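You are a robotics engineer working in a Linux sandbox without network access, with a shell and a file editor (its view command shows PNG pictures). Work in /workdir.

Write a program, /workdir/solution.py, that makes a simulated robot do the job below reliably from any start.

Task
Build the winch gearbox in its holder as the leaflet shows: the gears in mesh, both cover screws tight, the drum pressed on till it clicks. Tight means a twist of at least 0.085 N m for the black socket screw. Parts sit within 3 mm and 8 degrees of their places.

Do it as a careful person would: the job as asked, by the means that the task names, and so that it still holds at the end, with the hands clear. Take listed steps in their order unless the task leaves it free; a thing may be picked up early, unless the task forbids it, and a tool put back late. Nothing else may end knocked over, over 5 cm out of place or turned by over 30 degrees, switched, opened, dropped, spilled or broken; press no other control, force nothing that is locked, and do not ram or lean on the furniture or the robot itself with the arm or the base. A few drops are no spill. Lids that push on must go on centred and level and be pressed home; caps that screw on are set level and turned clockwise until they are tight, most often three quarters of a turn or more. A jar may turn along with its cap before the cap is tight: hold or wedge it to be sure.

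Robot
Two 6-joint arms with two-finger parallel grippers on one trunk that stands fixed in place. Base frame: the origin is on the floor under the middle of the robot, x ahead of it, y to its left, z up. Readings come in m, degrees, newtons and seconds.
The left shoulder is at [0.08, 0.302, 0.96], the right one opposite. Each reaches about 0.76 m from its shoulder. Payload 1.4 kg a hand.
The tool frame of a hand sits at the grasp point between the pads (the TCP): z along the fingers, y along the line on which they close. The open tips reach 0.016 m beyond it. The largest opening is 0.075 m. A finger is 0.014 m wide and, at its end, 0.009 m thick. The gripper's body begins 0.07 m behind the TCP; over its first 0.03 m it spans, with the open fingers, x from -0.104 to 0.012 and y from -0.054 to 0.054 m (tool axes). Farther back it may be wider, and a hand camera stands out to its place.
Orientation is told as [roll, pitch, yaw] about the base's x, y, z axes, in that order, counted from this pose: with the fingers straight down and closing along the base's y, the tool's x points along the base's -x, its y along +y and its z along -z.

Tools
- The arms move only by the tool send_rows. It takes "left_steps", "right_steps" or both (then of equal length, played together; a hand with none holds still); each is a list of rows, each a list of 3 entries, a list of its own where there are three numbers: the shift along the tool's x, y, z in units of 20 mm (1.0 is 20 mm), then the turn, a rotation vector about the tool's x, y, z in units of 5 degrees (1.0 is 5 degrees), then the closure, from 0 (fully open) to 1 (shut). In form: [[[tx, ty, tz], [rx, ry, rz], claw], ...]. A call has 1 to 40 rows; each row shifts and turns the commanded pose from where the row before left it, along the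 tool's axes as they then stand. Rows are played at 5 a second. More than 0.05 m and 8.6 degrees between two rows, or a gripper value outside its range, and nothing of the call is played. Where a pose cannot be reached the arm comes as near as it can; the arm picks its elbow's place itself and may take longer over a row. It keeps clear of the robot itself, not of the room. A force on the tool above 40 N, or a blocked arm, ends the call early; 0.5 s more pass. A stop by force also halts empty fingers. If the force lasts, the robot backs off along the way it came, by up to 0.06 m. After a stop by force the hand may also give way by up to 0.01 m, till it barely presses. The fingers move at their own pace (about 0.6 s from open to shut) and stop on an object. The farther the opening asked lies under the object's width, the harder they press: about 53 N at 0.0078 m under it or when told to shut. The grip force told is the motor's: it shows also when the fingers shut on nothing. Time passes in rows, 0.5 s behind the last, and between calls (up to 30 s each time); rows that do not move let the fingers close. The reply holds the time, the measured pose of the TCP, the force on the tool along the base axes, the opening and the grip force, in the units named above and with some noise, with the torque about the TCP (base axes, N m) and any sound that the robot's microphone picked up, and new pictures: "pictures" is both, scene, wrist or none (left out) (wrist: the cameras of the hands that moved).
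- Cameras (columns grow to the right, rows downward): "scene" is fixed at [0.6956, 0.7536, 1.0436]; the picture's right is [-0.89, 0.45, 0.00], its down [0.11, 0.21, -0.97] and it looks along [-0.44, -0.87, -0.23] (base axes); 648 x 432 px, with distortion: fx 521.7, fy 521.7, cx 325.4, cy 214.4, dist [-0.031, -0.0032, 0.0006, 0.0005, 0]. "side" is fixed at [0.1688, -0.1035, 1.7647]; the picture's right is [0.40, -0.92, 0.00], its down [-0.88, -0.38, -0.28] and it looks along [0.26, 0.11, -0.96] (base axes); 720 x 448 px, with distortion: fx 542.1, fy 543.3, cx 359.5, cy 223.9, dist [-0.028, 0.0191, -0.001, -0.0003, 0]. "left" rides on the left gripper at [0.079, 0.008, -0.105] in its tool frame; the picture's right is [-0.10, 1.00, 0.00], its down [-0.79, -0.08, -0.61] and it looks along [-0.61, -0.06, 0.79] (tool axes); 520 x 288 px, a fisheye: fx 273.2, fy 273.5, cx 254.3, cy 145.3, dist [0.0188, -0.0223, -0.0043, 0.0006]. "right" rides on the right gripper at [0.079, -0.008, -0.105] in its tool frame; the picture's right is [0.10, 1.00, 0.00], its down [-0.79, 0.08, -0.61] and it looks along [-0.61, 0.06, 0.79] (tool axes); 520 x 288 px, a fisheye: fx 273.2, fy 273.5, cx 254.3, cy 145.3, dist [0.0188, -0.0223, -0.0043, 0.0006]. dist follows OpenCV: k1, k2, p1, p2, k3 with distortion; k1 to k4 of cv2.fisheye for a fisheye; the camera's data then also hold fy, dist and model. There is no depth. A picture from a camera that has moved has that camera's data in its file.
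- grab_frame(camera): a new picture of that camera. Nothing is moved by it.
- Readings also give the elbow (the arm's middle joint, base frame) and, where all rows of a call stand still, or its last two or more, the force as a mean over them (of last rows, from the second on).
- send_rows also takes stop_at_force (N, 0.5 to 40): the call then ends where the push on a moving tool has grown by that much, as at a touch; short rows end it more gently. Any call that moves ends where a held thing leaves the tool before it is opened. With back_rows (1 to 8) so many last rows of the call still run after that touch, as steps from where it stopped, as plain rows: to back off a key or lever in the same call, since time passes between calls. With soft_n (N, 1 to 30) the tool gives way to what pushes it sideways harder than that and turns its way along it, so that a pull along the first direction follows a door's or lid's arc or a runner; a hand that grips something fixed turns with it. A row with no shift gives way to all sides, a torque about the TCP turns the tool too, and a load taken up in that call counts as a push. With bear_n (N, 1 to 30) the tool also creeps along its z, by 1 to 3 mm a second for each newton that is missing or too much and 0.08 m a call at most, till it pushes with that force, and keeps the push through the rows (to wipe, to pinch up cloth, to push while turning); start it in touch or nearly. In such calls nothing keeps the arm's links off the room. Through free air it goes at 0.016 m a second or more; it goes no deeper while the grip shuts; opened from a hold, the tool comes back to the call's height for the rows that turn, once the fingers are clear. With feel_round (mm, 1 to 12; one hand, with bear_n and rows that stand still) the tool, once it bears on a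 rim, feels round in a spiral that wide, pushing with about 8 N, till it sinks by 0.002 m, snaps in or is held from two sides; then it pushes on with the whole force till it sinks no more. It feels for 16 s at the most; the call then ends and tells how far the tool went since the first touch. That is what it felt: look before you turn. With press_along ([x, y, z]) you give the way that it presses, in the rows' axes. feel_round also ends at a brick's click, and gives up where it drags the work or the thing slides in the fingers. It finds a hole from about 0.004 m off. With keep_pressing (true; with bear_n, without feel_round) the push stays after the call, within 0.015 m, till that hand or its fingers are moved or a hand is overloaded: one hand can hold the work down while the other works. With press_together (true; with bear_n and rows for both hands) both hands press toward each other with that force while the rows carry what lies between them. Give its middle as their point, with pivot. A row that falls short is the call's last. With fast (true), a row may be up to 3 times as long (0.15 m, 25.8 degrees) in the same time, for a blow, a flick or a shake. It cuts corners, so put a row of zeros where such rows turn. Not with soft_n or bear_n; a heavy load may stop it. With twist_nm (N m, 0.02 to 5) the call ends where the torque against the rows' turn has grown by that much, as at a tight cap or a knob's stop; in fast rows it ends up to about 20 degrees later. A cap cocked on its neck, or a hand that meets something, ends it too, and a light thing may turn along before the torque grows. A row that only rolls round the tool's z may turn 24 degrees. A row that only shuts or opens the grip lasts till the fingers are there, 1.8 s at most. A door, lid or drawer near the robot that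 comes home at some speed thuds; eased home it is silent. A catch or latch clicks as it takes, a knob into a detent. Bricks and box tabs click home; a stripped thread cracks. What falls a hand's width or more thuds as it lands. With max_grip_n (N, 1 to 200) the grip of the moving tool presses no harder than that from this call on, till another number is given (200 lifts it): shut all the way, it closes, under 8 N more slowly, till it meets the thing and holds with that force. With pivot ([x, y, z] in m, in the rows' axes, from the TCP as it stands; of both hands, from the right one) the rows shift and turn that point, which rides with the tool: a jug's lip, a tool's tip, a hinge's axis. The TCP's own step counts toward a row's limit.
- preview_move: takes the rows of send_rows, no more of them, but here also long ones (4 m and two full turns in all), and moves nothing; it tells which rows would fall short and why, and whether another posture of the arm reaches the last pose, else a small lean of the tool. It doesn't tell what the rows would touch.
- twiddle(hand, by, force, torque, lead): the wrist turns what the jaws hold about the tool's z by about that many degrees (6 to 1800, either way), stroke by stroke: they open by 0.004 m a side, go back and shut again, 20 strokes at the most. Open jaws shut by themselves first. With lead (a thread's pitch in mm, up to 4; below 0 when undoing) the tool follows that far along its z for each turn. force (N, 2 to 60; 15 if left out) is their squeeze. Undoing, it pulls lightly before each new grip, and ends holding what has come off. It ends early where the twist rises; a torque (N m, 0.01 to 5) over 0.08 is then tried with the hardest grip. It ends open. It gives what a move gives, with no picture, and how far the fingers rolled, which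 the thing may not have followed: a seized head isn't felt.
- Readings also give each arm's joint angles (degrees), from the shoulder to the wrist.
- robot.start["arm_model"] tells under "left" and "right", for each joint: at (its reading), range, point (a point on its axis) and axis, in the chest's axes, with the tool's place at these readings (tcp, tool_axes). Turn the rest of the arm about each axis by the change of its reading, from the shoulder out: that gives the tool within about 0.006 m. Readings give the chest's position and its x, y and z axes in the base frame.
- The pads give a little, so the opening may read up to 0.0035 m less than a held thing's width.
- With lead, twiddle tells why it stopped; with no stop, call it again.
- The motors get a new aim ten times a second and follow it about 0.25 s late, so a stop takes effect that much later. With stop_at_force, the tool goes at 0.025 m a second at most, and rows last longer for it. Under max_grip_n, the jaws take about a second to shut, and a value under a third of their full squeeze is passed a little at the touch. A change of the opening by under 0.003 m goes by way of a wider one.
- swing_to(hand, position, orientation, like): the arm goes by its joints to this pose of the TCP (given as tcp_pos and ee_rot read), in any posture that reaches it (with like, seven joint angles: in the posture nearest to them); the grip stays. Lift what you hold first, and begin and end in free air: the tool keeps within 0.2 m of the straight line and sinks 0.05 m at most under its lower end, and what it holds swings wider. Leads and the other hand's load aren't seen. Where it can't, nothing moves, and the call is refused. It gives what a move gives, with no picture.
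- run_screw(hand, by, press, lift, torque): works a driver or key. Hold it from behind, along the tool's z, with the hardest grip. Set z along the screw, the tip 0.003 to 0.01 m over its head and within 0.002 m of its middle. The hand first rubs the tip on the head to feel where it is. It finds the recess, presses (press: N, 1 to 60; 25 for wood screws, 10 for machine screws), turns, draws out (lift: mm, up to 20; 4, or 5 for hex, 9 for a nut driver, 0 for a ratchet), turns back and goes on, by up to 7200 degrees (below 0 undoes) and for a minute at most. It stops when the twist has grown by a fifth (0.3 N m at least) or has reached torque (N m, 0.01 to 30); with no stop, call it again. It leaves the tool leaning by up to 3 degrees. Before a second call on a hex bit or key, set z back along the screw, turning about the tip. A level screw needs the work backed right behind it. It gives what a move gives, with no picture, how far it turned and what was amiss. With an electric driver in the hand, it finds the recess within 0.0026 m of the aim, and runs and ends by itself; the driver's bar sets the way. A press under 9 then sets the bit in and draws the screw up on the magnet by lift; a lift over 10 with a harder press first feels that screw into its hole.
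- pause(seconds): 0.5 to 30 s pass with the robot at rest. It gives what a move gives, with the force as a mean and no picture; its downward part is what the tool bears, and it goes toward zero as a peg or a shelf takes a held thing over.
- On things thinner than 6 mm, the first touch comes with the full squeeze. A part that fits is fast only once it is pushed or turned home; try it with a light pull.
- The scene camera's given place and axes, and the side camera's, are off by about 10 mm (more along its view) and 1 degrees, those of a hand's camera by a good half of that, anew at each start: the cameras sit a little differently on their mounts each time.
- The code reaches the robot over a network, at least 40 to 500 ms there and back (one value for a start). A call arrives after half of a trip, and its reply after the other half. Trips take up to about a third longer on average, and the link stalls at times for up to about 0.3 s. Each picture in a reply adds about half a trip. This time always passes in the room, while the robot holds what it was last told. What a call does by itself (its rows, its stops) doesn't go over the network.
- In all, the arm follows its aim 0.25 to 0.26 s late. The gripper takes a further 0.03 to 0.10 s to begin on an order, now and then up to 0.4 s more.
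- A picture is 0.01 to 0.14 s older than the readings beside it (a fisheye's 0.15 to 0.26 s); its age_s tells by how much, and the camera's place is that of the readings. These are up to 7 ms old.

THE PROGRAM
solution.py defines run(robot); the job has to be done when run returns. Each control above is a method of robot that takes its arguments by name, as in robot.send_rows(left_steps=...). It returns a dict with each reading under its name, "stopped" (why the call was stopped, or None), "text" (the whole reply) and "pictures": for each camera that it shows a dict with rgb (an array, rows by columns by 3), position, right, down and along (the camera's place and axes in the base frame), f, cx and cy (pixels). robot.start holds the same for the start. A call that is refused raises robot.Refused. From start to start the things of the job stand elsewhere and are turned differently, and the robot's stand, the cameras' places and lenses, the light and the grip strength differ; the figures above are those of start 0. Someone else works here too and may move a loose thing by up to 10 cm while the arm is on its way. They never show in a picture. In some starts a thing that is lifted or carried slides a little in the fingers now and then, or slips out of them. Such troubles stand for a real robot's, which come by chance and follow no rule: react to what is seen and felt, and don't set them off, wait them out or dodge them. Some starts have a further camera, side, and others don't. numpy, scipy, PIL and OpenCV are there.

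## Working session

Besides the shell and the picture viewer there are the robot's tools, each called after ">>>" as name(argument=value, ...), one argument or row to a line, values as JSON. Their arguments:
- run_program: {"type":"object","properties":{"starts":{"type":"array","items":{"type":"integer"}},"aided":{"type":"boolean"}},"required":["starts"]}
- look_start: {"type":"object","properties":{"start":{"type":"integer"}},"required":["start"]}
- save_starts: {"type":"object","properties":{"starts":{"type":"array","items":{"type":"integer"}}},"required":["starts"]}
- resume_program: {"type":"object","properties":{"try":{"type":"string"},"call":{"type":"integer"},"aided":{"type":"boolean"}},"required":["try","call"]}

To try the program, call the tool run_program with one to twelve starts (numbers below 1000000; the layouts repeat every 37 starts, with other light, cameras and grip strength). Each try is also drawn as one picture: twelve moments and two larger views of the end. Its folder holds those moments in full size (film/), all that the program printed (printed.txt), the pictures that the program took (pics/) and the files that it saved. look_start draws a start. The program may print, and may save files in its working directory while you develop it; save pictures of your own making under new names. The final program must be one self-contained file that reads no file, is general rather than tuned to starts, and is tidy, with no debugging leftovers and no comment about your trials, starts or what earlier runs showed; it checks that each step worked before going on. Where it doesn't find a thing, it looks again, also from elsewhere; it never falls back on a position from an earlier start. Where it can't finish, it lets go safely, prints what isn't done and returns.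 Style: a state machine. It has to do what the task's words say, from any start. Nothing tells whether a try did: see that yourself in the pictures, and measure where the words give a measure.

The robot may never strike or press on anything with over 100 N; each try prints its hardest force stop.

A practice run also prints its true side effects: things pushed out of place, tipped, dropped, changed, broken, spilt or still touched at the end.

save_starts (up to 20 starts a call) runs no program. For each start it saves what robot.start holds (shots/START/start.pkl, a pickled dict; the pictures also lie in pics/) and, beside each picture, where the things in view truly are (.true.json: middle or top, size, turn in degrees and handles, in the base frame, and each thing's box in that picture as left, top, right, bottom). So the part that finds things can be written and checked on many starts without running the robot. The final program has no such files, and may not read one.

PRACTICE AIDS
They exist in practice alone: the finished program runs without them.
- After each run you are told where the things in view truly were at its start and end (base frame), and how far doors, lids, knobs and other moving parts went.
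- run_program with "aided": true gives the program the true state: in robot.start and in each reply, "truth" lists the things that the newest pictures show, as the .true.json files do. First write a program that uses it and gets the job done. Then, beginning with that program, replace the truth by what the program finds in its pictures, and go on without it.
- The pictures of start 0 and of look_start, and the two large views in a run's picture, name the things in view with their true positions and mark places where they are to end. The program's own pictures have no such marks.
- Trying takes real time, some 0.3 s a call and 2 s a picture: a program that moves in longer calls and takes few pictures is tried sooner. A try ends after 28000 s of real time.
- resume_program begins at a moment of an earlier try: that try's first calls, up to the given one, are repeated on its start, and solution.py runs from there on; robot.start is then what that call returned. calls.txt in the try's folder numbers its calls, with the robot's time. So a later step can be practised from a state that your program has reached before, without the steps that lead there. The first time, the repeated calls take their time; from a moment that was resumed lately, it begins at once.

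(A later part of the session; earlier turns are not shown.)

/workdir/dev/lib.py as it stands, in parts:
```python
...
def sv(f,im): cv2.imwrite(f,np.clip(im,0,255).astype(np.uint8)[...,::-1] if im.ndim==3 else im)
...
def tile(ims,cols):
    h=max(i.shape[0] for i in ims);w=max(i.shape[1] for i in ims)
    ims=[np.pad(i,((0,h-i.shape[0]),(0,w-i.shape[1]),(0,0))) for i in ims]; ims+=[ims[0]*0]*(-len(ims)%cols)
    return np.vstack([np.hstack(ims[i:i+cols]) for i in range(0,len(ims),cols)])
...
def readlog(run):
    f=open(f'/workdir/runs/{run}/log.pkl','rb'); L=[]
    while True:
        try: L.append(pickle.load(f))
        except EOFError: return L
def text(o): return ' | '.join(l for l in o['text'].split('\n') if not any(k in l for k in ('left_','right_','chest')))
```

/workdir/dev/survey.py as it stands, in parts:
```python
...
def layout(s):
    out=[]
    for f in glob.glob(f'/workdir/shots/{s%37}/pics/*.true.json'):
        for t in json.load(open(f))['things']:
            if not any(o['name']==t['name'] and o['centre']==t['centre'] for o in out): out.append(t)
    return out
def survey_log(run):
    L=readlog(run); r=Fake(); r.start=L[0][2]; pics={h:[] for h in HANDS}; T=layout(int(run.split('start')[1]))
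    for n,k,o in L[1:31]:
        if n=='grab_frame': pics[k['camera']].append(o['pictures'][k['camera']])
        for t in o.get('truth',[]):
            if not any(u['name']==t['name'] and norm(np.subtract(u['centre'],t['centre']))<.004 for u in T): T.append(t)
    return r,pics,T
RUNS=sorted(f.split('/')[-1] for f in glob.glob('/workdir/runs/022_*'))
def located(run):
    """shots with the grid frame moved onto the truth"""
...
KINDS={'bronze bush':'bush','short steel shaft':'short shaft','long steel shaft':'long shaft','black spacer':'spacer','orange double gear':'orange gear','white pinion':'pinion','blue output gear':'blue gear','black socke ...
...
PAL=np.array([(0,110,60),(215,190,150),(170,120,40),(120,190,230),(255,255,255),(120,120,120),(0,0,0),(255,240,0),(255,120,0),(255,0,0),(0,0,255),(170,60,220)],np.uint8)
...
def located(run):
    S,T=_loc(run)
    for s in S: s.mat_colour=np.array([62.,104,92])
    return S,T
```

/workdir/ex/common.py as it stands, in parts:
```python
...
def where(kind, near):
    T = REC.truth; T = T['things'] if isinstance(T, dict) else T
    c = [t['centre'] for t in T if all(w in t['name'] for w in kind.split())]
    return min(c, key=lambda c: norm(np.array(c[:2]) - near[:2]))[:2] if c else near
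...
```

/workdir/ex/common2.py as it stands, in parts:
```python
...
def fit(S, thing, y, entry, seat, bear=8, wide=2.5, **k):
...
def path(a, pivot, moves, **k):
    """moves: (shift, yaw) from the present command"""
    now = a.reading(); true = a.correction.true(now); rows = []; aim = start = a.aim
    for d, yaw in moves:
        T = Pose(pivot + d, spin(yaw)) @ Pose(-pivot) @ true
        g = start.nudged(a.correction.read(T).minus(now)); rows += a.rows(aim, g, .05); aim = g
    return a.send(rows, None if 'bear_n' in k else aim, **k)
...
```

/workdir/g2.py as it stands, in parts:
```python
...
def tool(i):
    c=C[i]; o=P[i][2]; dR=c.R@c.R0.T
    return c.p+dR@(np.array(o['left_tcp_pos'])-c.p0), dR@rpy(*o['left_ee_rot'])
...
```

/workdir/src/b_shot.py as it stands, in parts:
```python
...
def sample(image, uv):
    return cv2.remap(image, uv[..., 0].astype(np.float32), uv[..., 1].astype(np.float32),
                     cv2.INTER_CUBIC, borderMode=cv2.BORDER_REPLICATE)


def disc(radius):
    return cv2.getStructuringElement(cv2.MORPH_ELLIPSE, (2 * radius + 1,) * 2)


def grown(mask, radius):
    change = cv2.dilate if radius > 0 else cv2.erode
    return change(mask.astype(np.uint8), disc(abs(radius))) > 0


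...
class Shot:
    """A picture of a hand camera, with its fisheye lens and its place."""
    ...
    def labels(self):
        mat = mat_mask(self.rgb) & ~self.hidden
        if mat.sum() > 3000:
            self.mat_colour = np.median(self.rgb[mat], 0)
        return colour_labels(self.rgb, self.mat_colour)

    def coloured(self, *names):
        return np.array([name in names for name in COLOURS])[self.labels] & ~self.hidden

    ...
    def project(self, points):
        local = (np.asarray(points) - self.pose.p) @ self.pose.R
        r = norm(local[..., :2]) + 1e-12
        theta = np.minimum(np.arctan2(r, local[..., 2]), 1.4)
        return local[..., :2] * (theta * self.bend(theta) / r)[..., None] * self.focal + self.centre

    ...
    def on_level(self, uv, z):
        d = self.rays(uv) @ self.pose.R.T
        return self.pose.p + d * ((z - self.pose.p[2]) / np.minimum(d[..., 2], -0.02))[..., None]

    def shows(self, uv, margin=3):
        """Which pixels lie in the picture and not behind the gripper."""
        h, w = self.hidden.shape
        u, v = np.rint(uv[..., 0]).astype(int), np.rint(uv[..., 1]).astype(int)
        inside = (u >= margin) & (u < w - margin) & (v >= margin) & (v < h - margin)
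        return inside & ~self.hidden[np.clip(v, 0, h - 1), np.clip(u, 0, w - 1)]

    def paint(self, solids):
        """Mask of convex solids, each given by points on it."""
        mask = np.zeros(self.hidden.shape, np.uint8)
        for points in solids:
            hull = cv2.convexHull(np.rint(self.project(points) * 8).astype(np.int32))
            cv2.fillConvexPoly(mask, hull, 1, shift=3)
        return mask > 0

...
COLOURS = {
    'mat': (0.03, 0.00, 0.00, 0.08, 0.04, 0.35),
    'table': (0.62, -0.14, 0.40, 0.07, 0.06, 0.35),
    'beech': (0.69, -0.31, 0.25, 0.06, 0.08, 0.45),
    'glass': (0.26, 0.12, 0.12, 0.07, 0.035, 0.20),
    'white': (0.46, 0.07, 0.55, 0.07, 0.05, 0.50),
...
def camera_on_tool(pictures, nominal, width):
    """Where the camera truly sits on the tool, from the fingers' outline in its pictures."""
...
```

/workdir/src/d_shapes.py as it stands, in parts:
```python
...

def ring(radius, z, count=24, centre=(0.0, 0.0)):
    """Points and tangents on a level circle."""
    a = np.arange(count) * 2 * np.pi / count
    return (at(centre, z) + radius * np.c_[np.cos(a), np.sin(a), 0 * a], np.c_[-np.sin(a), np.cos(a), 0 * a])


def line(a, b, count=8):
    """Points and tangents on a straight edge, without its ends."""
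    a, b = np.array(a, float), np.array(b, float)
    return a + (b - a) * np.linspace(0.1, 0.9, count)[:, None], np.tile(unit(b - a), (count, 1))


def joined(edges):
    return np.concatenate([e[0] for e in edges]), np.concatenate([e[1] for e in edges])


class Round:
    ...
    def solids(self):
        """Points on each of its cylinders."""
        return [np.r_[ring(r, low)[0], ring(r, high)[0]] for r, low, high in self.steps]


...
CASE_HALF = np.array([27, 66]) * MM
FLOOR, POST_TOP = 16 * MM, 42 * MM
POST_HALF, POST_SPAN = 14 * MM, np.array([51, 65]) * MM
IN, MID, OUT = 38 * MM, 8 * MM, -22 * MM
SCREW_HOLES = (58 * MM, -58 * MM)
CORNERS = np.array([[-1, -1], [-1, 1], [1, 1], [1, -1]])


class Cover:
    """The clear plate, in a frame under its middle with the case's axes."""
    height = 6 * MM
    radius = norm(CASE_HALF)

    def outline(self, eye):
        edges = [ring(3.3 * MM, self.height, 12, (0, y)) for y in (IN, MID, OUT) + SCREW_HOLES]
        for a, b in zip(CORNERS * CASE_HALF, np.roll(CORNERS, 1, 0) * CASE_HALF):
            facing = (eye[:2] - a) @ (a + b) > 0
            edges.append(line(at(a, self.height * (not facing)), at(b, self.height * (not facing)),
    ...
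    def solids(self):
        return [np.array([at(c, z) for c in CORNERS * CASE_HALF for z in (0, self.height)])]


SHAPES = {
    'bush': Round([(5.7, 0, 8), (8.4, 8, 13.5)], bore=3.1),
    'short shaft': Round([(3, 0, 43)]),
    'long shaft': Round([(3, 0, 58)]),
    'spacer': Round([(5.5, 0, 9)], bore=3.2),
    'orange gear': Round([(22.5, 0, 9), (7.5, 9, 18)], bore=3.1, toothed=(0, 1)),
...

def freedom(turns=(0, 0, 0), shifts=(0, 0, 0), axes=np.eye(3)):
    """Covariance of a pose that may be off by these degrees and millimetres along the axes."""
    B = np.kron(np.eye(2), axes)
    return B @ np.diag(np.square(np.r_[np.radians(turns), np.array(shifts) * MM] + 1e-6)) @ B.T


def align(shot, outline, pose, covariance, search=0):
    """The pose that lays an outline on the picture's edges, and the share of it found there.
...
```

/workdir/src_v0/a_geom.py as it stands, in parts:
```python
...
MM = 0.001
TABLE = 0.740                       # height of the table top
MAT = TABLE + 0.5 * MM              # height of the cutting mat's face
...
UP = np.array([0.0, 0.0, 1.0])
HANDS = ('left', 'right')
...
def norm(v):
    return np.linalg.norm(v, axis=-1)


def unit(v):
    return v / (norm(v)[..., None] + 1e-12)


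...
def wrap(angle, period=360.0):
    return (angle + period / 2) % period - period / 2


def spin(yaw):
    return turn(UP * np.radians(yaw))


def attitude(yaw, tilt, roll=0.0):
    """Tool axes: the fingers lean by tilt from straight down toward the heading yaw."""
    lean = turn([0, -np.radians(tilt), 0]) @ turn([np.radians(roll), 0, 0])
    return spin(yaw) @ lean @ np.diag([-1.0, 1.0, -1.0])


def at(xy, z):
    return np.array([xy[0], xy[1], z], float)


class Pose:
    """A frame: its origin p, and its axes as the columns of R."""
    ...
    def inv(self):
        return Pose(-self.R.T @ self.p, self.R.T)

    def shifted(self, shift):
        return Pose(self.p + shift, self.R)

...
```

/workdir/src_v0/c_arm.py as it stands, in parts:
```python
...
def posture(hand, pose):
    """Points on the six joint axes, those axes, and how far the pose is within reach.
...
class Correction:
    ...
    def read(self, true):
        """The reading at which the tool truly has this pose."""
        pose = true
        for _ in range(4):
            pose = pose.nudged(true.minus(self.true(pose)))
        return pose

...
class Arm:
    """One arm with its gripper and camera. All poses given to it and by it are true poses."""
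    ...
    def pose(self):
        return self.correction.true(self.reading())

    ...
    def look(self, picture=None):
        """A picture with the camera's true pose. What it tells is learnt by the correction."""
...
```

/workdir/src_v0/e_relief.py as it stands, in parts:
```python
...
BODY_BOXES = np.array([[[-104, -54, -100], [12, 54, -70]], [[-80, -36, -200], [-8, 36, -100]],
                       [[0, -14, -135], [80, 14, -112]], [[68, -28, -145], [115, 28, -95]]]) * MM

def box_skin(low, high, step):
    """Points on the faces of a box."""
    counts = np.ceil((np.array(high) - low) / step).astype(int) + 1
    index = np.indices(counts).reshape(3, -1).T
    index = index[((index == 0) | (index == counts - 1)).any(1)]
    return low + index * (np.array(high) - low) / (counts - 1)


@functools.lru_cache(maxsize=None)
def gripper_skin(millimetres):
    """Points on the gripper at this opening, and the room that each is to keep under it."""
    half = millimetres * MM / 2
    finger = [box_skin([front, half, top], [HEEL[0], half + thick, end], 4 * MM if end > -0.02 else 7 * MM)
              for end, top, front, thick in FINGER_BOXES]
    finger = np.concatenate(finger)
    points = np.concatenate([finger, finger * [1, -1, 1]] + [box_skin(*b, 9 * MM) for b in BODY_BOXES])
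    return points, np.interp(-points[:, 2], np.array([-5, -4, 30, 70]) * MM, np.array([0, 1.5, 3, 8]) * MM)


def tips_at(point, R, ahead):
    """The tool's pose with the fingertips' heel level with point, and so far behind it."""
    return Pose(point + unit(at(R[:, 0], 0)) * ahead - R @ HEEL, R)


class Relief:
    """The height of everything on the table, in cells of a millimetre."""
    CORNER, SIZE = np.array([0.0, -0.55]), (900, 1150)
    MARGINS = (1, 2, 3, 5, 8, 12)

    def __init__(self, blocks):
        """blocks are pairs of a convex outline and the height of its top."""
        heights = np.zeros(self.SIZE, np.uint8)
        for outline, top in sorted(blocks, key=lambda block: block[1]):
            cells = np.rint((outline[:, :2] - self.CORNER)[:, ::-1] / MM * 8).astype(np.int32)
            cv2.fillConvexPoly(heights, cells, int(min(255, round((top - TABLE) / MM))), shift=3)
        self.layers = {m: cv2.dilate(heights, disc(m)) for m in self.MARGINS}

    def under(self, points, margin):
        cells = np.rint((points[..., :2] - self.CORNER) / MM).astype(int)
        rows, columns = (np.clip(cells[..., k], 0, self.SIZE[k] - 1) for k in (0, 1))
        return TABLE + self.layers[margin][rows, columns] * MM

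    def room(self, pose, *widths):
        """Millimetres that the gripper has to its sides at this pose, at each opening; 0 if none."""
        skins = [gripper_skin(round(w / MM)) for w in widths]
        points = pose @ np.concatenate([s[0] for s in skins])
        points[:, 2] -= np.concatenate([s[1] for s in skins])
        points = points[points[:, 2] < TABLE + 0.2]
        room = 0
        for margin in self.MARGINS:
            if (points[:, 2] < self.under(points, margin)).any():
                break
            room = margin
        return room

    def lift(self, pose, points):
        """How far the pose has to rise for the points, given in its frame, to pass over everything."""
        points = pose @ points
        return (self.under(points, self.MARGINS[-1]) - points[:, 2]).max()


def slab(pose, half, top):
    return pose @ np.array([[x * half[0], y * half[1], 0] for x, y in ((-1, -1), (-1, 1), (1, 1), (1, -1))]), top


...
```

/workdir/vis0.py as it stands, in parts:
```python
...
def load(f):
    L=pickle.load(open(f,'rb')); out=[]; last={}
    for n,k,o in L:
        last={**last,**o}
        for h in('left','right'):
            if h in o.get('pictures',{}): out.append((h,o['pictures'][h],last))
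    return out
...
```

View /tmp/a.png

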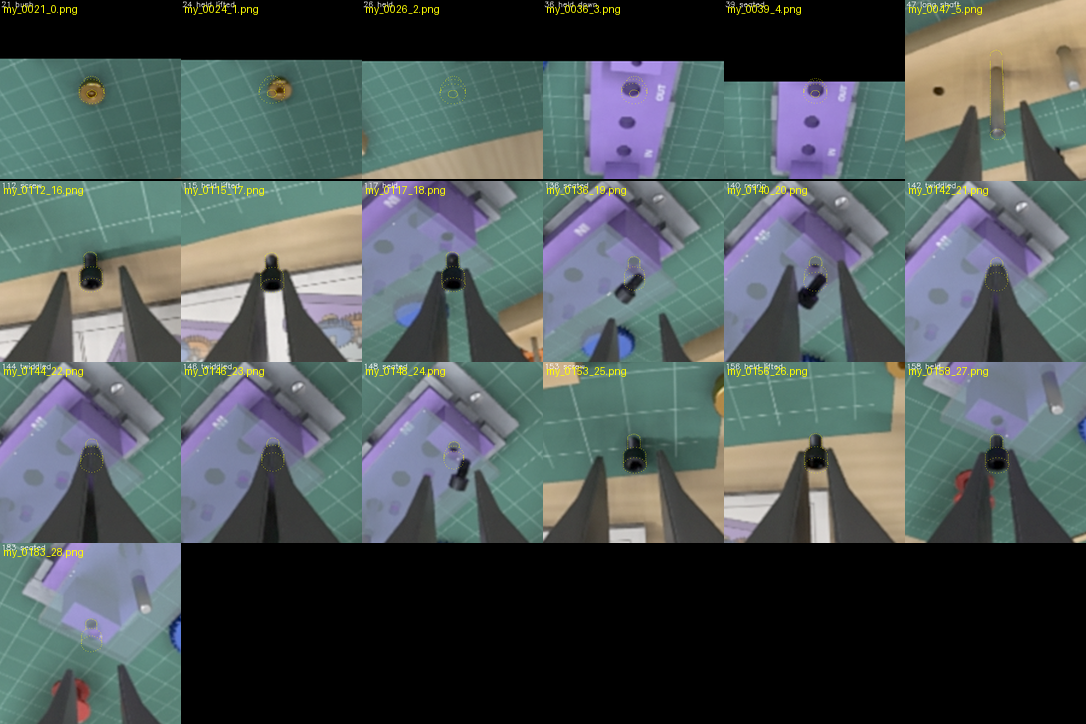

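```bash
cd /workdir; python3 - <<'EOF'
exec(open('/workdir/dev/lib.py').read())
L=readlog('025_start0')
for i in range(15,21): print(i,L[i][0],text(L[i][2])[:420])
EOF
cat > /tmp/m.py <<'EOF'
exec(open('/workdir/dev/survey.py').read())
xs=np.arange(.85,.10,-.002); ys=np.arange(.60,-.45,-.002); G=np.stack(np.broadcast_arrays(xs[:,None],ys[None],MAT),-1)
ims=[]
for run in RUNS[:12:2]:
    S,T=located(run); votes=np.zeros(G.shape[:2]+(len(COLOURS),))
    for s in S:
        if run[-2:] in('17','25'): pass
        uv=s.project(G); ok=s.shows(uv)&(unit(G-s.pose.p)[...,2]<-.3); w=ok/norm(G-s.pose.p)**3
        lab=s.labels[np.clip(np.rint(uv[...,1]).astype(int),0,287),np.clip(np.rint(uv[...,0]).astype(int),0,519)]
        votes+=np.eye(len(COLOURS))[lab]*w[...,None]
    im=(votes/(votes.sum(-1,keepdims=True)+1e-9))@PAL; ims.append(im.astype(np.uint8))
sv('/tmp/a.png',tile(ims,3)); print(RUNS[:12:2])
EOF
python3 /tmp/m.py
```

```text
15 send_rows t: 42.5 | right hand out of reach, approached as far as the arm can: row 19 (row 19: the arm would meet the other arm; short by 0.006 m and 1.0 degrees) | right joints allow a turn about the tool's z of: [120.0, 0.0]
16 grab_frame taken
17 send_rows t: 44.4 | right hand out of reach, approached as far as the arm can: row 1 (row 1: the arm would meet the other arm; short by 0.006 m and 0.0 degrees) | right joints allow a turn about the tool's z of: [120.0, 0.0]
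18 send_rows t: 45.6 | right hand out of reach, approached as far as the arm can: row 1 (row 1: the arm would meet the other arm; short by 0.01 m and 0.0 degrees) | right joints allow a turn about the tool's z of: [120.0, 0.0]
19 send_rows t: 46.6 | right hand out of reach, approached as far as the arm can: row 1 (row 1: the arm would meet the other arm; short by 0.01 m and 0.0 degrees) | right joints allow a turn about the tool's z of: [120.0, 0.0]
20 send_rows t: 47.7 | right hand out of reach, approached as far as the arm can: row 1 (row 1: the arm would meet the other arm; short by 0.009 m and 0.0 degrees) | right joints allow a turn about the tool's z of: [120.0, 0.0]
['022_start13', '022_start18', '022_start23', '022_start27', '022_start35', '022_start7']
```

View /tmp/a.png

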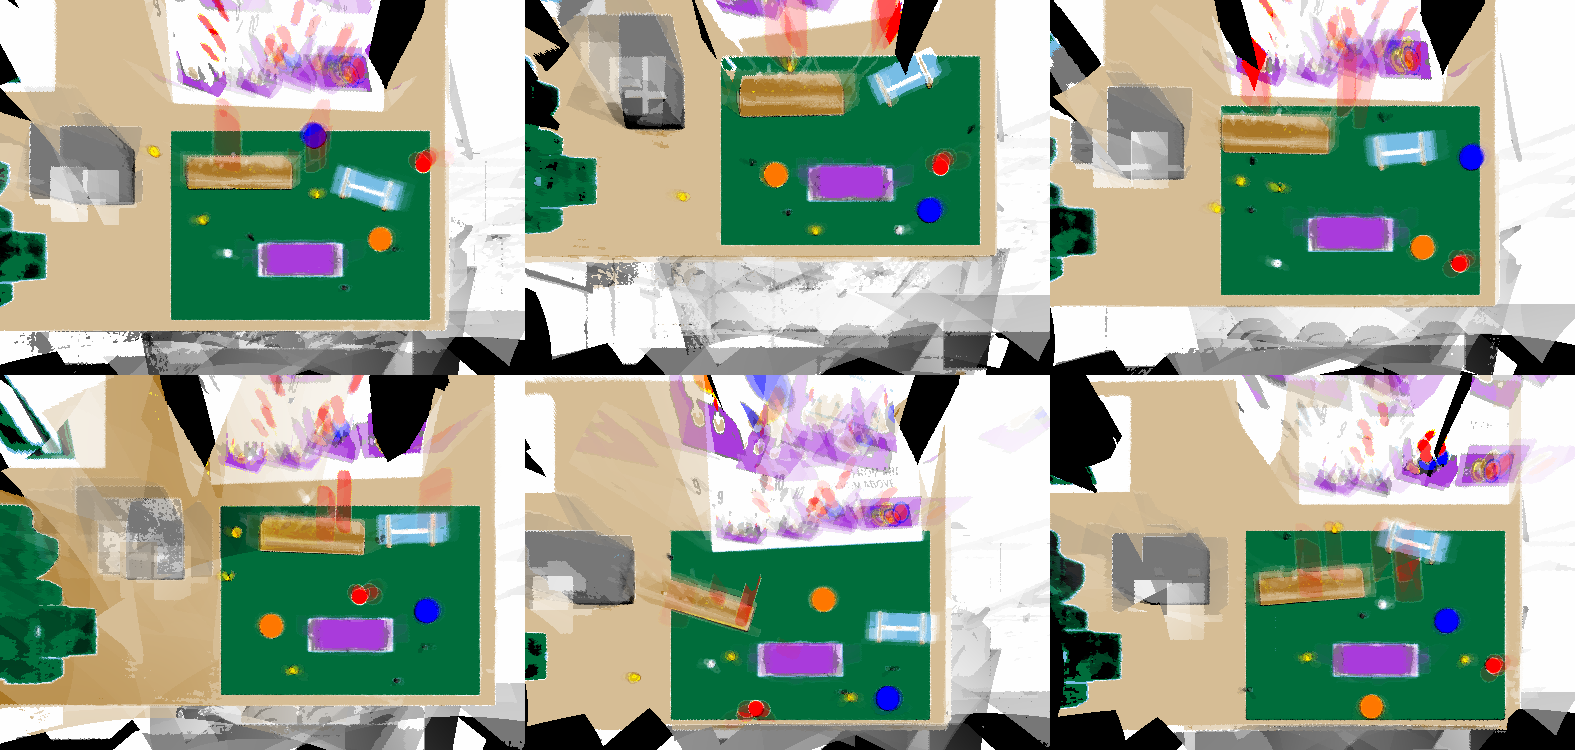

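```bash
cd /workdir; cat > /tmp/r.py <<'EOF'
exec(open('/workdir/dev/survey.py').read())
for s in range(37):
    T=layout(s); c=[t for t in T if 'cover' in t['name']]
    if not c: print(s,'none'); continue
    c=c[0]; p=np.array(c['centre']); out=[]
    for lim,phis,offs,rolls in (((0,5,10,15),(0,),(0,),(0,)),(range(0,50,5),(0,),(0,),(0,)),(range(0,50,5),(0,),(-.025,0,.025),(0,)),(range(0,50,5),(-30,-15,0,15,30),(-.025,0,.025),(0,))):
        out.append(max((round(posture(h,tips_at(at(p+o*spin(c['yaw'])[:,0],.747),attitude(c['yaw']+d+f,t,r),.004))[2]*1e3),h[0],t,d,f,o) for h in HANDS for t in lim for d in (0,180) for f in phis for o in offs for r in rolls))
    if out[0][0]<12: print(s,p[:2],c['yaw'],*out)
EOF
python3 /tmp/r.py
```

```text
3 [ 0.592 -0.076] -109.0 (-20, 'r', 0, 0, 0, 0) (54, 'r', 45, 180, 0, 0) (66, 'r', 45, 180, 0, 0.025) (115, 'r', 45, 180, -30, 0.025)
4 [ 0.618 -0.112] -93.0 (-38, 'r', 0, 0, 0, 0) (-9, 'r', 45, 180, 0, 0) (-8, 'r', 45, 180, 0, 0.025) (66, 'r', 45, 180, -30, 0.025)
16 [ 0.566 -0.074] -53.0 (-11, 'r', 0, 180, 0, 0) (49, 'l', 45, 0, 0, 0) (73, 'l', 45, 0, 0, -0.025) (79, 'r', 45, 0, 30, 0)
18 [ 0.683 -0.159] -65.0 (-96, 'r', 0, 180, 0, 0) (-85, 'r', 45, 0, 0, 0) (-84, 'r', 45, 0, 0, 0.025) (-6, 'r', 45, 0, 30, 0)
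19 [ 0.574 -0.11 ] -107.0 (-1, 'r', 15, 180, 0, 0) (72, 'r', 45, 180, 0, 0) (81, 'r', 45, 180, 0, 0.025) (137, 'r', 45, 180, -30, 0.025)
22 [ 0.576 -0.029] -83.0 (-33, 'r', 0, 0, 0, 0) (15, 'l', 45, 0, 0, 0) (26, 'l', 45, 0, 0, -0.025) (77, 'l', 45, 0, 30, -0.025)
25 [ 0.626 -0.081] -97.0 (-51, 'r', 0, 0, 0, 0) (-9, 'r', 45, 180, 0, 0) (-3, 'r', 45, 180, 0, 0.025) (63, 'r', 45, 180, -30, 0.025)
31 [ 0.58  -0.127] -110.0 (-1, 'r', 15, 180, 0, 0) (75, 'r', 45, 180, 0, 0) (84, 'r', 45, 180, 0, 0.025) (139, 'r', 45, 180, -30, 0.025)
33 [ 0.554 -0.089] -70.0 (-2, 'r', 15, 180, 0, 0) (33, 'l', 45, 0, 0, 0) (52, 'l', 45, 0, 0, -0.025) (77, 'r', 45, 180, -30, -0.025)
```

```bash
cd /workdir
python3 - <<'EOF'
exec(open('/workdir/dev/survey.py').read())
for run in RUNS[:3]:
    S,T=located(run)
    print([ (t['name'],t['centre'],t['size'],t['yaw'],t['foot_top_z']) for t in T if any(k in t['name'] for k in ('key','block','rest','holder','leaflet','stand','mailer'))])
for s in range(37):
    for t in layout(s):
        if t.get('tilt',0)>3 and 'label' not in t['name']: print(s,t['name'],t['centre'],t['size'],t['yaw'],t['tilt'],t['foot_top_z'])
        elif t['foot_top_z'][0]>.7415 and not any(k in t['name'] for k in('shaft','cover','label','key','case')): print(s,'raised',t['name'],t['centre'],t['foot_top_z'])
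EOF
```

```text
Traceback (most recent call last):
  File "<stdin>", line 4, in <module>
KeyError: 'size'
```

```bash
cd /workdir; python3 - <<'EOF'
exec(open('/workdir/dev/survey.py').read())
for run in RUNS[:2]:
    S,T=located(run)
    print([ [t.get(k) for k in ('name','centre','size','yaw','foot_top_z')] for t in T if any(k in t['name'] for k in ('key','block','rest','holder','leaflet','stand','mailer'))])
for s in range(37):
    for t in layout(s):
        if t.get('tilt',0)>3 and 'label' not in t['name']: print(s,t['name'],t['centre'],t['size'],t['yaw'],t['tilt'],t['foot_top_z'])
        elif t.get('foot_top_z',[0])[0]>.7415 and not any(k in t['name'] for k in('shaft','cover','label','key','case')): print(s,'raised',t['name'],t['centre'],t['foot_top_z'])
EOF
```

```text
[['teal mailer right inner wall', [0.338, 0.534, 0.741], None, None, None], ['red-handled hex key', [0.498, 0.035, 0.789], [0.016, 0.068, 0.09], -90.0, [0.744, 0.834]], ['drilled parts block', [0.498, 0.121, 0.752], [0.208, 0.052, 0.024], -90.0, [0.74, 0.764]], ['cover rest', [0.469, -0.133, 0.745], [0.094, 0.06, 0.01], -107.0, [0.74, 0.75]]]
[['drilled parts block', [0.57, -0.022, 0.752], [0.208, 0.052, 0.024], -78.0, [0.74, 0.764]], ['teal mailer right inner wall', [0.438, 0.434, 0.741], None, None, None], ['teal mailer right front ear', [0.361, 0.5, 0.741], None, None, None], ['red-handled hex key', [0.588, -0.106, 0.789], [0.016, 0.068, 0.09], -78.0, [0.744, 0.834]], ['cover rest', [0.557, -0.277, 0.745], [0.094, 0.06, 0.01], -119.0, [0.74, 0.75]]]
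13 black socket screw [0.375, 0.097, 0.744] [0.01, 0.01, 0.016] 84.0 75 [0.736, 0.752]
23 black socket screw [0.528, 0.196, 0.744] [0.01, 0.01, 0.016] -85.0 76 [0.736, 0.752]
27 raised black socket screw [0.508, -0.162, 0.764] [0.756, 0.772]
```

```bash
cd /workdir; python3 - <<'EOF'
s=open('src/d_shapes.py').read()
s=s.replace('''        return [np.r_[ring(r, low)[0], ring(r, high)[0]] for r, low, high in self.steps]''','''        return [np.r_[ring(r, low)[0], ring(r, high)[0]] for r, low, high in self.outer]''')
s=s.replace('''def joined(edges):''','''def box(half, low, high, centre=(0.0, 0.0)):
    """The corners of an upright box."""
    return np.array([at(centre + corner * half, z) for corner in CORNERS for z in (low, high)])


def joined(edges):''')
s=s.replace('''CORNERS = np.array([[-1, -1], [-1, 1], [1, 1], [1, -1]])
''','')
s=s.replace('''def ring(radius''','''CORNERS = np.array([[-1, -1], [-1, 1], [1, 1], [1, -1]])


def ring(radius''',1)
s=s.replace('''        return [np.array([at(c, z) for c in CORNERS * CASE_HALF for z in (0, self.height)])]''','''        return [box(CASE_HALF, 0, self.height)]''')
s=s.replace('''SCREW_HOLES = (58 * MM, -58 * MM)
''','''SCREW_HOLES = (58 * MM, -58 * MM)
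CASE_SOLIDS = [box(CASE_HALF, 4 * MM, FLOOR)] + [
    box((POST_HALF, np.ptp(POST_SPAN) / 2), FLOOR, POST_TOP, (0, s * POST_SPAN.mean())) for s in (-1, 1)]
HOLDER = box((37 * MM, 87 * MM), 0, 12 * MM)

# The block with the shafts and the key, and the cover's rest, in frames of the same kind.
BLOCK_HALF, BLOCK_TOP, HOLE_FLOOR = np.array([26, 104]) * MM, 24 * MM, 8 * MM
BLOCK_HOLES, KEY_HOLE = np.array([85, 51, 17, -17, -51]) * MM, -85 * MM
BLOCK = box(BLOCK_HALF, 0, BLOCK_TOP)
KEY_HANDLE = box((34 * MM, 8 * MM), 78 * MM, 94 * MM, (0, KEY_HOLE))
REST_TOP = 10 * MM
REST_BARS = [box((32 * MM, 5 * MM), 0, REST_TOP, (0, y)) for y in (-43 * MM, 43 * MM)]
''')
s=s.replace('''def freedom(''','''def block_outline(eye):
    corners = [at(corner * BLOCK_HALF, BLOCK_TOP) for corner in CORNERS]
    return joined([line(a, b, int(norm(a - b) / (3 * MM))) for a, b in zip(corners, np.roll(corners, 1, 0))])


def freedom(''')
open('src/d_shapes.py','w').write(s)
s=open('src/e_relief.py').read()
i=s.index('class Relief:')
s=s[:i]+'''class Relief:
    """The height of everything on the table, in cells of a millimetre."""
    CORNER, SIZE = np.array([0.0, -0.55]), (900, 1150)
    MARGINS = (1, 2, 3, 5, 8, 12)

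    def __init__(self, ground, solids):
        """ground is a coarser map of heights in millimetres; solids are sets of points."""
        heights = cv2.resize(ground, self.SIZE[::-1], interpolation=cv2.INTER_NEAREST)
        layer = np.zeros_like(heights)
        for points in sorted(solids, key=lambda points: points[:, 2].max()):
            cells = np.rint((points[:, :2] - self.CORNER)[:, ::-1] / MM * 8).astype(np.int32)
            cv2.fillConvexPoly(layer, cv2.convexHull(cells), round((points[:, 2].max() - TABLE) / MM), shift=3)
        self.layers = {m: cv2.dilate(np.maximum(heights, layer), disc(m)) for m in self.MARGINS}

    def under(self, points, margin):
        cells = np.rint((points[..., :2] - self.CORNER) / MM).astype(int)
        rows, columns = (np.clip(cells[..., k], 0, self.SIZE[k] - 1) for k in (0, 1))
        return TABLE + self.layers[margin][rows, columns] * MM

    def room(self, pose, *widths):
        """Millimetres that the gripper has to its sides at this pose, at each opening; 0 if none."""
        points = pose @ np.concatenate([gripper_skin(w) for w in widths])
        points[:, 2] -= np.concatenate([headroom(w) for w in widths])
        room = 0
        for margin in self.MARGINS:
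            if (points[:, 2] < self.under(points, margin)).any():
                break
            room = margin
        return room

    def lift(self, points):
        """How far the points have to rise to pass over everything."""
        return (self.under(points, self.MARGINS[-1]) - points[..., 2]).max()

    def seen(self, eye, points):
        """The share of the points to which the eye has a clear line."""
        way = np.arange(6, 90, 3)[:, None, None] * MM
        lines = points + unit(eye - points) * way
        return np.mean((lines[..., 2] > self.under(lines, 1) - MM).all(0))
'''
s=s.replace('''def gripper_skin(millimetres):
    """Points on the gripper at this opening, and the room that each is to keep under it."""
    half = millimetres * MM / 2
''','''def gripper_skin(width):
    """Points on the gripper at this opening."""
    half = width / 2
''').replace('''    points = np.concatenate([finger, finger * [1, -1, 1]] + [box_skin(*b, 9 * MM) for b in BODY_BOXES])
    return points, np.interp(-points[:, 2], np.array([-5, -4, 30, 70]) * MM, np.array([0, 1.5, 3, 8]) * MM)
''','''    return np.concatenate([finger, finger * [1, -1, 1]] + [box_skin(*b, 9 * MM) for b in BODY_BOXES])


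@functools.lru_cache(maxsize=None)
def headroom(width):
    """The room that each point of gripper_skin is to keep under it."""
    return np.interp(-gripper_skin(width)[:, 2], np.array([-5, -4, 30, 70]) * MM, np.array([0, 1.5, 3, 8]) * MM)
''').replace('''[[0, -14, -135], [80, 14, -112]], [[68, -28, -145], [115, 28, -95]]]) * MM''','''[[0, -14, -135], [80, 14, -112]], [[68, -24, -142], [95, 24, -100]],
                       [[95, -24, -142], [110, 24, -112]]]) * MM''')
open('src/e_relief.py','w').write(s+'\n\n')
EOF
cat > src/f_bench.py <<'EOF'
# --------------------------------------------------------------------------
# Finding what is on the table
# --------------------------------------------------------------------------

STEEL = ('grey', 'white', 'black', 'glass')
COLOURS_OF = {'bush': ('bronze',), 'short shaft': STEEL, 'long shaft': STEEL, 'spacer': ('black',),
              'orange gear': ('orange',), 'pinion': ('white', 'grey'), 'blue gear': ('blue',),
              'cover': ('glass',), 'screw': ('black',), 'drum': ('red',)}
CELL = 2 * MM
CELLS = np.stack(np.meshgrid(*(c + (np.arange(n // 2) + 0.5) * CELL for c, n in zip(Relief.CORNER, Relief.SIZE)),
                             [0.0], indexing='ij'), -1)[:, :, 0]


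class Thing:
    """A part of the gearbox, and where it is."""

    def __init__(self, kind, pose):
        self.kind, self.pose = kind, pose
        self.shape = SHAPES[kind]

    def solids(self):
        return [self.pose @ solid for solid in self.shape.solids()]

    @property
    def middle(self):
        return self.pose @ at((0, 0), self.shape.height / 2)

    def likeness(self, shot):
        return likeness(shot, self.solids(), COLOURS_OF[self.kind])


def likeness(shot, solids, colours):
    """How well a silhouette agrees with the pixels of these colours, from 0 to 1.

    Also gives how many of its pixels are in view, and how far the colours lie off it, in pixels.
    """
    corners = shot.project(np.concatenate(solids))
    low = np.maximum(corners.min(0) - 8, 0).astype(int)
    high = np.minimum(corners.max(0) + 9, shot.hidden.shape[::-1]).astype(int)
    if (high - low < 12).any():
        return 0.0, 0, np.zeros(2)
    crop = np.s_[low[1]:high[1], low[0]:high[0]]
    whole = shot.paint(solids)[crop]
    inside = whole & ~shot.hidden[crop]
    found = shot.coloured(*colours)[crop] & grown(whole, 4)
    if inside.sum() < 0.25 * whole.sum() or not (found & inside).any():
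        return 0.0, inside.sum(), np.zeros(2)
    offset = np.mean(np.nonzero(found), 1) - np.mean(np.nonzero(inside), 1)
    return (found & inside).sum() / (found | inside).sum(), inside.sum(), offset[::-1]


def agreement(shots, solids, colours):
    """The likeness in the two best of the pictures that show the solids large enough."""
    scores = [score * min(1, pixels / 60) for score, pixels, _ in (likeness(s, solids, colours) for s in shots)]
    return np.mean(sorted(scores)[-2:])


def centred(shot, thing):
    """The thing, shifted on its level till it lies on its colour in the picture."""
    for _ in range(3):
        middle = thing.middle
        way = shot.on_level(shot.project(middle) + thing.likeness(shot)[2], middle[2]) - middle
        thing = Thing(thing.kind, thing.pose.shifted(way))
    return thing


def top_view(shots, colours, z, farthest=0.6):
    """For each of CELLS, the share of the views that show these colours at that height; -1 if none."""
    votes, total = np.zeros((2,) + CELLS.shape[:2])
    for shot in shots:
        way = CELLS + UP * z - shot.pose.p
        uv = shot.project(CELLS + UP * z)
        weight = (shot.shows(uv) & (norm(way) < farthest) & (way @ shot.pose.R[:, 2] > 0)) / norm(way) ** 3
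        votes += weight * np.clip(sample(np.float32(shot.coloured(*colours)), uv), 0, 1)
        total += weight
    return np.where(total > 0, votes / (total + 1e-9), -1).astype(np.float32)


def find_slab(view, half):
    """The level frame of the rectangle that stands out best in a top view, and how well."""
    reach = int((norm(half) + 0.012) / CELL)
    spots = np.dstack(np.meshgrid(*[np.arange(-reach, reach + 1) * CELL] * 2, indexing='ij'))
    best = 0.0, None
    for yaw in range(-90, 90, 3):
        beyond = (abs(spots @ spin(yaw)[:2, :2]) - half).max(2)
        inside, around = beyond < 0, (beyond > 0) & (beyond < 0.01)
        merit = cv2.filter2D(np.maximum(view, 0), -1, np.float32(inside / inside.sum() - around / around.sum()))
        if merit.max() > best[0]:
            best = merit.max(), Pose(at(CELLS[np.unravel_index(merit.argmax(), merit.shape)], TABLE), spin(yaw))
    return best[::-1]


def nearest_views(shots, point, count=3):
    seeing = [shot for shot in shots if shot.shows(shot.project(point), 15)]
    return sorted(seeing, key=lambda shot: norm(shot.pose.p - point))[:count]


def fit_slab(shots, outline, pose, turns=(0, 180)):
    """The best fit of an outline near a rough pose, which may be the wrong way round."""
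    fits = [align(shot, outline, Pose(pose.p, spin(yaw) @ pose.R), freedom((0, 0, 2), (3, 3, 0)), 2.5)
            for shot in nearest_views(shots, pose.p) for yaw in turns]
    return max(fits, key=lambda fit: fit[1], default=(pose, 0.0))


def find_case(shots):
    pose, merit = find_slab(top_view(shots, ('purple',), TABLE + FLOOR, 0.35), CASE_HALF)
    if merit < 0.3:
        return None
    pose, share = fit_slab(shots, case_outline, pose)
    return pose if share > 0.45 else None


def covers(pose, half, point):
    return (abs((pose.inv() @ point)[:2]) < half).all()


class Bench:
    """The table as far as it is known: the case, the parts, and all that is in the way."""

    def __init__(self):
        self.case = self.block = self.rest = None
        self.loose, self.fitted = [], []
        self.ground = np.zeros(CELLS.shape[:2], np.uint8)
        self.mat = np.zeros(CELLS.shape[:2], bool)

    def fixtures(self):
        stem = box((5 * MM, 5 * MM), 0, 80 * MM, (0, KEY_HOLE))
        groups = ((self.case, CASE_SOLIDS + [HOLDER]), (self.block, [BLOCK, stem, KEY_HANDLE]), (self.rest, REST_BARS))
        return [pose @ solid for pose, solids in groups if pose for solid in solids]

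    def relief(self, without=None):
        things = [thing for thing in self.loose + self.fitted if thing is not without]
        return Relief(self.ground, self.fixtures() + [solid for thing in things for solid in thing.solids()])

    def of_kind(self, kind):
        return [thing for thing in self.loose if thing.kind == kind]

    def cell(self, point):
        return tuple(np.clip(((point[:2] - Relief.CORNER) / CELL).astype(int), 0, np.array(self.mat.shape) - 1))

    def read(self, shots, wanted):
        """Takes in a round of pictures. wanted are the kinds of the parts that are not fitted yet."""
        self.loose = []
        self.read_block(shots, wanted)
        if 'cover' in wanted:
            self.read_cover(shots)
        self.read_ground(shots)
        self.loose += self.sightings(shots, [kind for kind in wanted if kind != 'cover'])
        self.read_ground(shots)

    def read_block(self, shots, wanted):
        pose, merit = find_slab(top_view(shots, ('beech', 'table', 'bronze'), TABLE + BLOCK_TOP), BLOCK_HALF)
        if merit < 0.45:
            return
        pose = fit_slab(shots, block_outline, pose, (0,))[0]
        self.block = max((pose, Pose(pose.p, spin(180) @ pose.R)),
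                         key=lambda pose: agreement(shots, [pose @ KEY_HANDLE], ('red',)))
        for y in BLOCK_HOLES:
            foot = Pose(self.block @ at((0, y), HOLE_FLOOR))
            scores = {kind: agreement(shots, [foot @ box((2.6 * MM,) * 2, BLOCK_TOP - HOLE_FLOOR, SHAPES[kind].height)],
                                      STEEL) for kind in ('short shaft', 'long shaft')}
            self.dbg.append((y, scores))

    def read_cover(self, shots):
        pose, merit = find_slab(top_view(shots, ('glass',), TABLE + REST_TOP + 4 * MM), CASE_HALF)
        if merit > 0.25:
            pose, share = fit_slab(shots, SHAPES['cover'].outline, pose.shifted(UP * REST_TOP))
            self.loose.append(Thing('cover', pose))
            self.rest = self.rest or pose.shifted(-UP * REST_TOP)
            self.dbg.append(('cover', merit, share))

    def read_ground(self, shots):
        """Maps the mat, and the height of all that stands on the table and is no part of the job."""
        bare = top_view(shots, ('mat', 'table', 'beech'), MAT)
        self.mat = grown(grown(top_view(shots, ('mat',), MAT) > 0.5, 4), -4)
        table = CELLS[bare > 0.8]
        near, right = np.percentile(table[:, :2], 0.3, axis=0)
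        known = Relief(0 * self.ground, self.fixtures() + [s for thing in self.loose for s in thing.solids()])
        strange = ((bare >= 0) & (bare < 0.12) & (CELLS[..., 0] > near + 0.015) & (CELLS[..., 1] > right + 0.015)
                   & (known.under(CELLS, 12) < MAT))
        strange = grown(grown(strange, -7), 7)
        dark = grown(grown(strange & (top_view(shots, ('grey', 'black'), MAT) > 0.5), -7), 7)
        depth = np.zeros(strange.shape)
        for k in range(1, len(depth)):
            slope = (strange[k] & ~dark[k]) | ((bare[k] < 0) & (depth[k - 1] > 0))
            depth[k] = np.where(slope, depth[k - 1] + CELL, 0)
        heights = np.maximum(np.where(depth > 0, 1.45 * depth + 8 * MM, 0), grown(dark, 13) * 0.08)
        self.ground = np.minimum(heights / MM, 255).astype(np.uint8)

    def floor_at(self, point):
        """The height on which a part stands at this point; None where none is to be expected."""
        for cover in self.of_kind('cover'):
            if covers(cover.pose, CASE_HALF - 2 * MM, point):
                return cover.pose.p[2] + cover.shape.height
        if covers(self.case, HOLDER.max(0)[:2], point) or (self.block and covers(self.block, BLOCK_HALF, point)):
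            return None
        return TABLE

    def candidates(self, shot, kind):
        """Things of this kind that the blobs of its colour in the picture could be."""
        shape = SHAPES[kind]
        _, _, stats, centres = cv2.connectedComponentsWithStats(np.uint8(grown(grown(shot.coloured(*COLOURS_OF[kind]), 1), -1)))
        for area, centre in zip(stats[1:, cv2.CC_STAT_AREA], centres[1:]):
            for z in {TABLE} | {cover.pose.p[2] + cover.shape.height for cover in self.of_kind('cover')}:
                foot = at(shot.on_level(centre, z + shape.height / 2), z)
                away = norm(foot - shot.pose.p)
                expected = shape.radius * (1.8 * shape.radius + shape.height) * (shot.focal[0] / away) ** 2
                if away < 0.42 and 0.25 < area / expected < 2.5 and self.floor_at(foot) == z:
                    yield centred(shot, Thing(kind, Pose(foot)))

    def sightings(self, shots, wanted):
        """The likeliest places of the wanted parts."""
        rated = [(agreement(shots, thing.solids(), COLOURS_OF[kind]), thing)
                 for kind in set(wanted) if 'shaft' not in kind for shot in shots for thing in self.candidates(shot, kind)
                 if thing.likeness(shot)[0] > 0.35 and self.ground[self.cell(thing.pose.p)] < 100]
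        found, wanted = [], list(wanted)
        self.rated = []
        for score, thing in sorted(rated, key=lambda pair: -pair[0]):
            if all(thing.kind != t.kind or norm(thing.pose.p - t.pose.p) > 0.012 for _, t in self.rated): self.rated.append((score, thing))
            apart = all(norm((thing.pose.p - other.pose.p)[:2]) > thing.shape.radius + other.shape.radius
                        for other in found)
            if score > 0.35 and apart and thing.kind in wanted:
                wanted.remove(thing.kind)
                found.append(thing)
        return found


EOF
cat > dev/det.py <<'EOF'
exec(open('/workdir/dev/survey.py').read())
import time
WANT=['bush']*3+['short shaft']*2+['long shaft','spacer','orange gear','pinion','blue gear','cover','screw','screw','drum']
def anchored(run):
    import os
    f=f'/workdir/v/a{run}.pkl'
    if not os.path.exists(f):
        r,pics,T=survey_log(run); out=[]; c=np.array([t['centre'] for t in T if 'case' in t['name']][0])
        for h in HANDS:
            a=Arm(r,h); a.mount=camera_on_tool(pics[h],a.nominal,a.width)
            for p in pics[h]: a.look(p)
            S=[a.look(p) for p in pics[h]]; case=find_case(S[:2]); d=at(np.round((c-case.p)/.01)*.01,0); print(run,h,(c-case.p)[:2]*1e3,case.yaw)
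            for s in S: s.pose=s.pose.shifted(d); s.tool=s.tool.shifted(d); s.hand=h; s.__dict__.pop('labels',None)
            out+=S
        pickle.dump(([{**s.__dict__,'rgb':s.rgb.astype(np.uint8)} for s in out],T),open(f,'wb'))
    D,T=pickle.load(open(f,'rb')); out=[]
    for d in D:
        s=Shot.__new__(Shot); s.__dict__=d; s.rgb=s.rgb.astype(np.float32); out.append(s)
    return out,T
EOF
cat > /tmp/t.py <<'EOF'
exec(open('/workdir/dev/det.py').read())
ims=[]
for run in RUNS:
    S,T=anchored(run); t0=time.time(); B=Bench(); B.dbg=[]; B.case=find_case(S); B.read(S,WANT)
    tt=lambda k:[t for t in T if k in t['name']]
    o=f'{run[9:]} {time.time()-t0:.0f}s'
    for n,p in (('parts block',B.block),('gearbox cover',B.rest)):
        for t in tt(n)[:1]: o+=f' {n[-5:]} {np.round((p.p-t["centre"])[:2]*1e3,1)} {wrap(p.yaw-t["yaw"]-90):.1f}' if p else f' NO {n}'
    print(o,[f"{v['short shaft']:.2f}/{v['long shaft']:.2f}" for y,v in B.dbg[:5]],np.round(B.dbg[-1][1:],2))
    o='   '
    for n,k in KINDS.items():
        if 'shaft' in k: continue
        tr=[np.array(t['centre']) for t in T if t['name']==n]; o+=f' |{k[:4]}'
        for j,(sc,th) in enumerate([r for r in B.rated if r[1].kind==k][:WANT.count(k)+1]):
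            e=min([norm((th.middle-c)[:2]) for c in tr]+[9])*1e3; o+=f' {sc:.2f}'+(f'({e:.1f})' if e<8 else 'X')+('!' if (th in B.loose)!=(e<8) else '')
        if sum(t.kind==k for t in B.loose)<WANT.count(k): o+=' MISSING'
    print(o)
    h=B.relief().layers[1][::-2,::-2]; ims.append(np.dstack([np.clip(h.astype(float)**.5*16,0,255)]*3).astype(np.uint8)+np.uint8(B.mat[::-1,::-1,None]*(h[...,None]==0)*[0,60,0]))
sv('/tmp/a.png',cv2.resize(tile([i[:400] for i in ims],4),None,fx=.6,fy=.6,interpolation=cv2.INTER_AREA))
EOF
python3 /tmp/t.py
```

```text
022_start13 left [ 9.7375 -0.1933] 0.023744831420056723
022_start13 right [ 9.7236 -0.0403] -0.013525291500231173
13 21s block [101. -13.] -0.0 cover [ 0.2 -0.4] 0.4 ['0.23/0.31', '0.24/0.31', '0.30/0.33', '0.30/0.32', '0.33/0.35'] [0.64 0.66]
    |bush 0.71(0.7) 0.65(0.9) 0.60(0.6) |spac 0.54X! 0.48X |oran 0.78(2.5) |pini 0.71X! 0.68(2.6)! |blue 0.79(2.0) |scre 0.59(1.1) 0.51X 0.44X! |drum 0.94(0.3) 0.45XTraceback (most recent call last):
  File "/tmp/t.py", line 4, in <module>
    S,T=anchored(run); t0=time.time(); B=Bench(); B.dbg=[]; B.case=find_case(S); B.read(S,WANT)
        ~~~~~~~~^^^^^
  File "<string>", line 12, in anchored
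AttributeError: 'NoneType' object has no attribute 'p'
```

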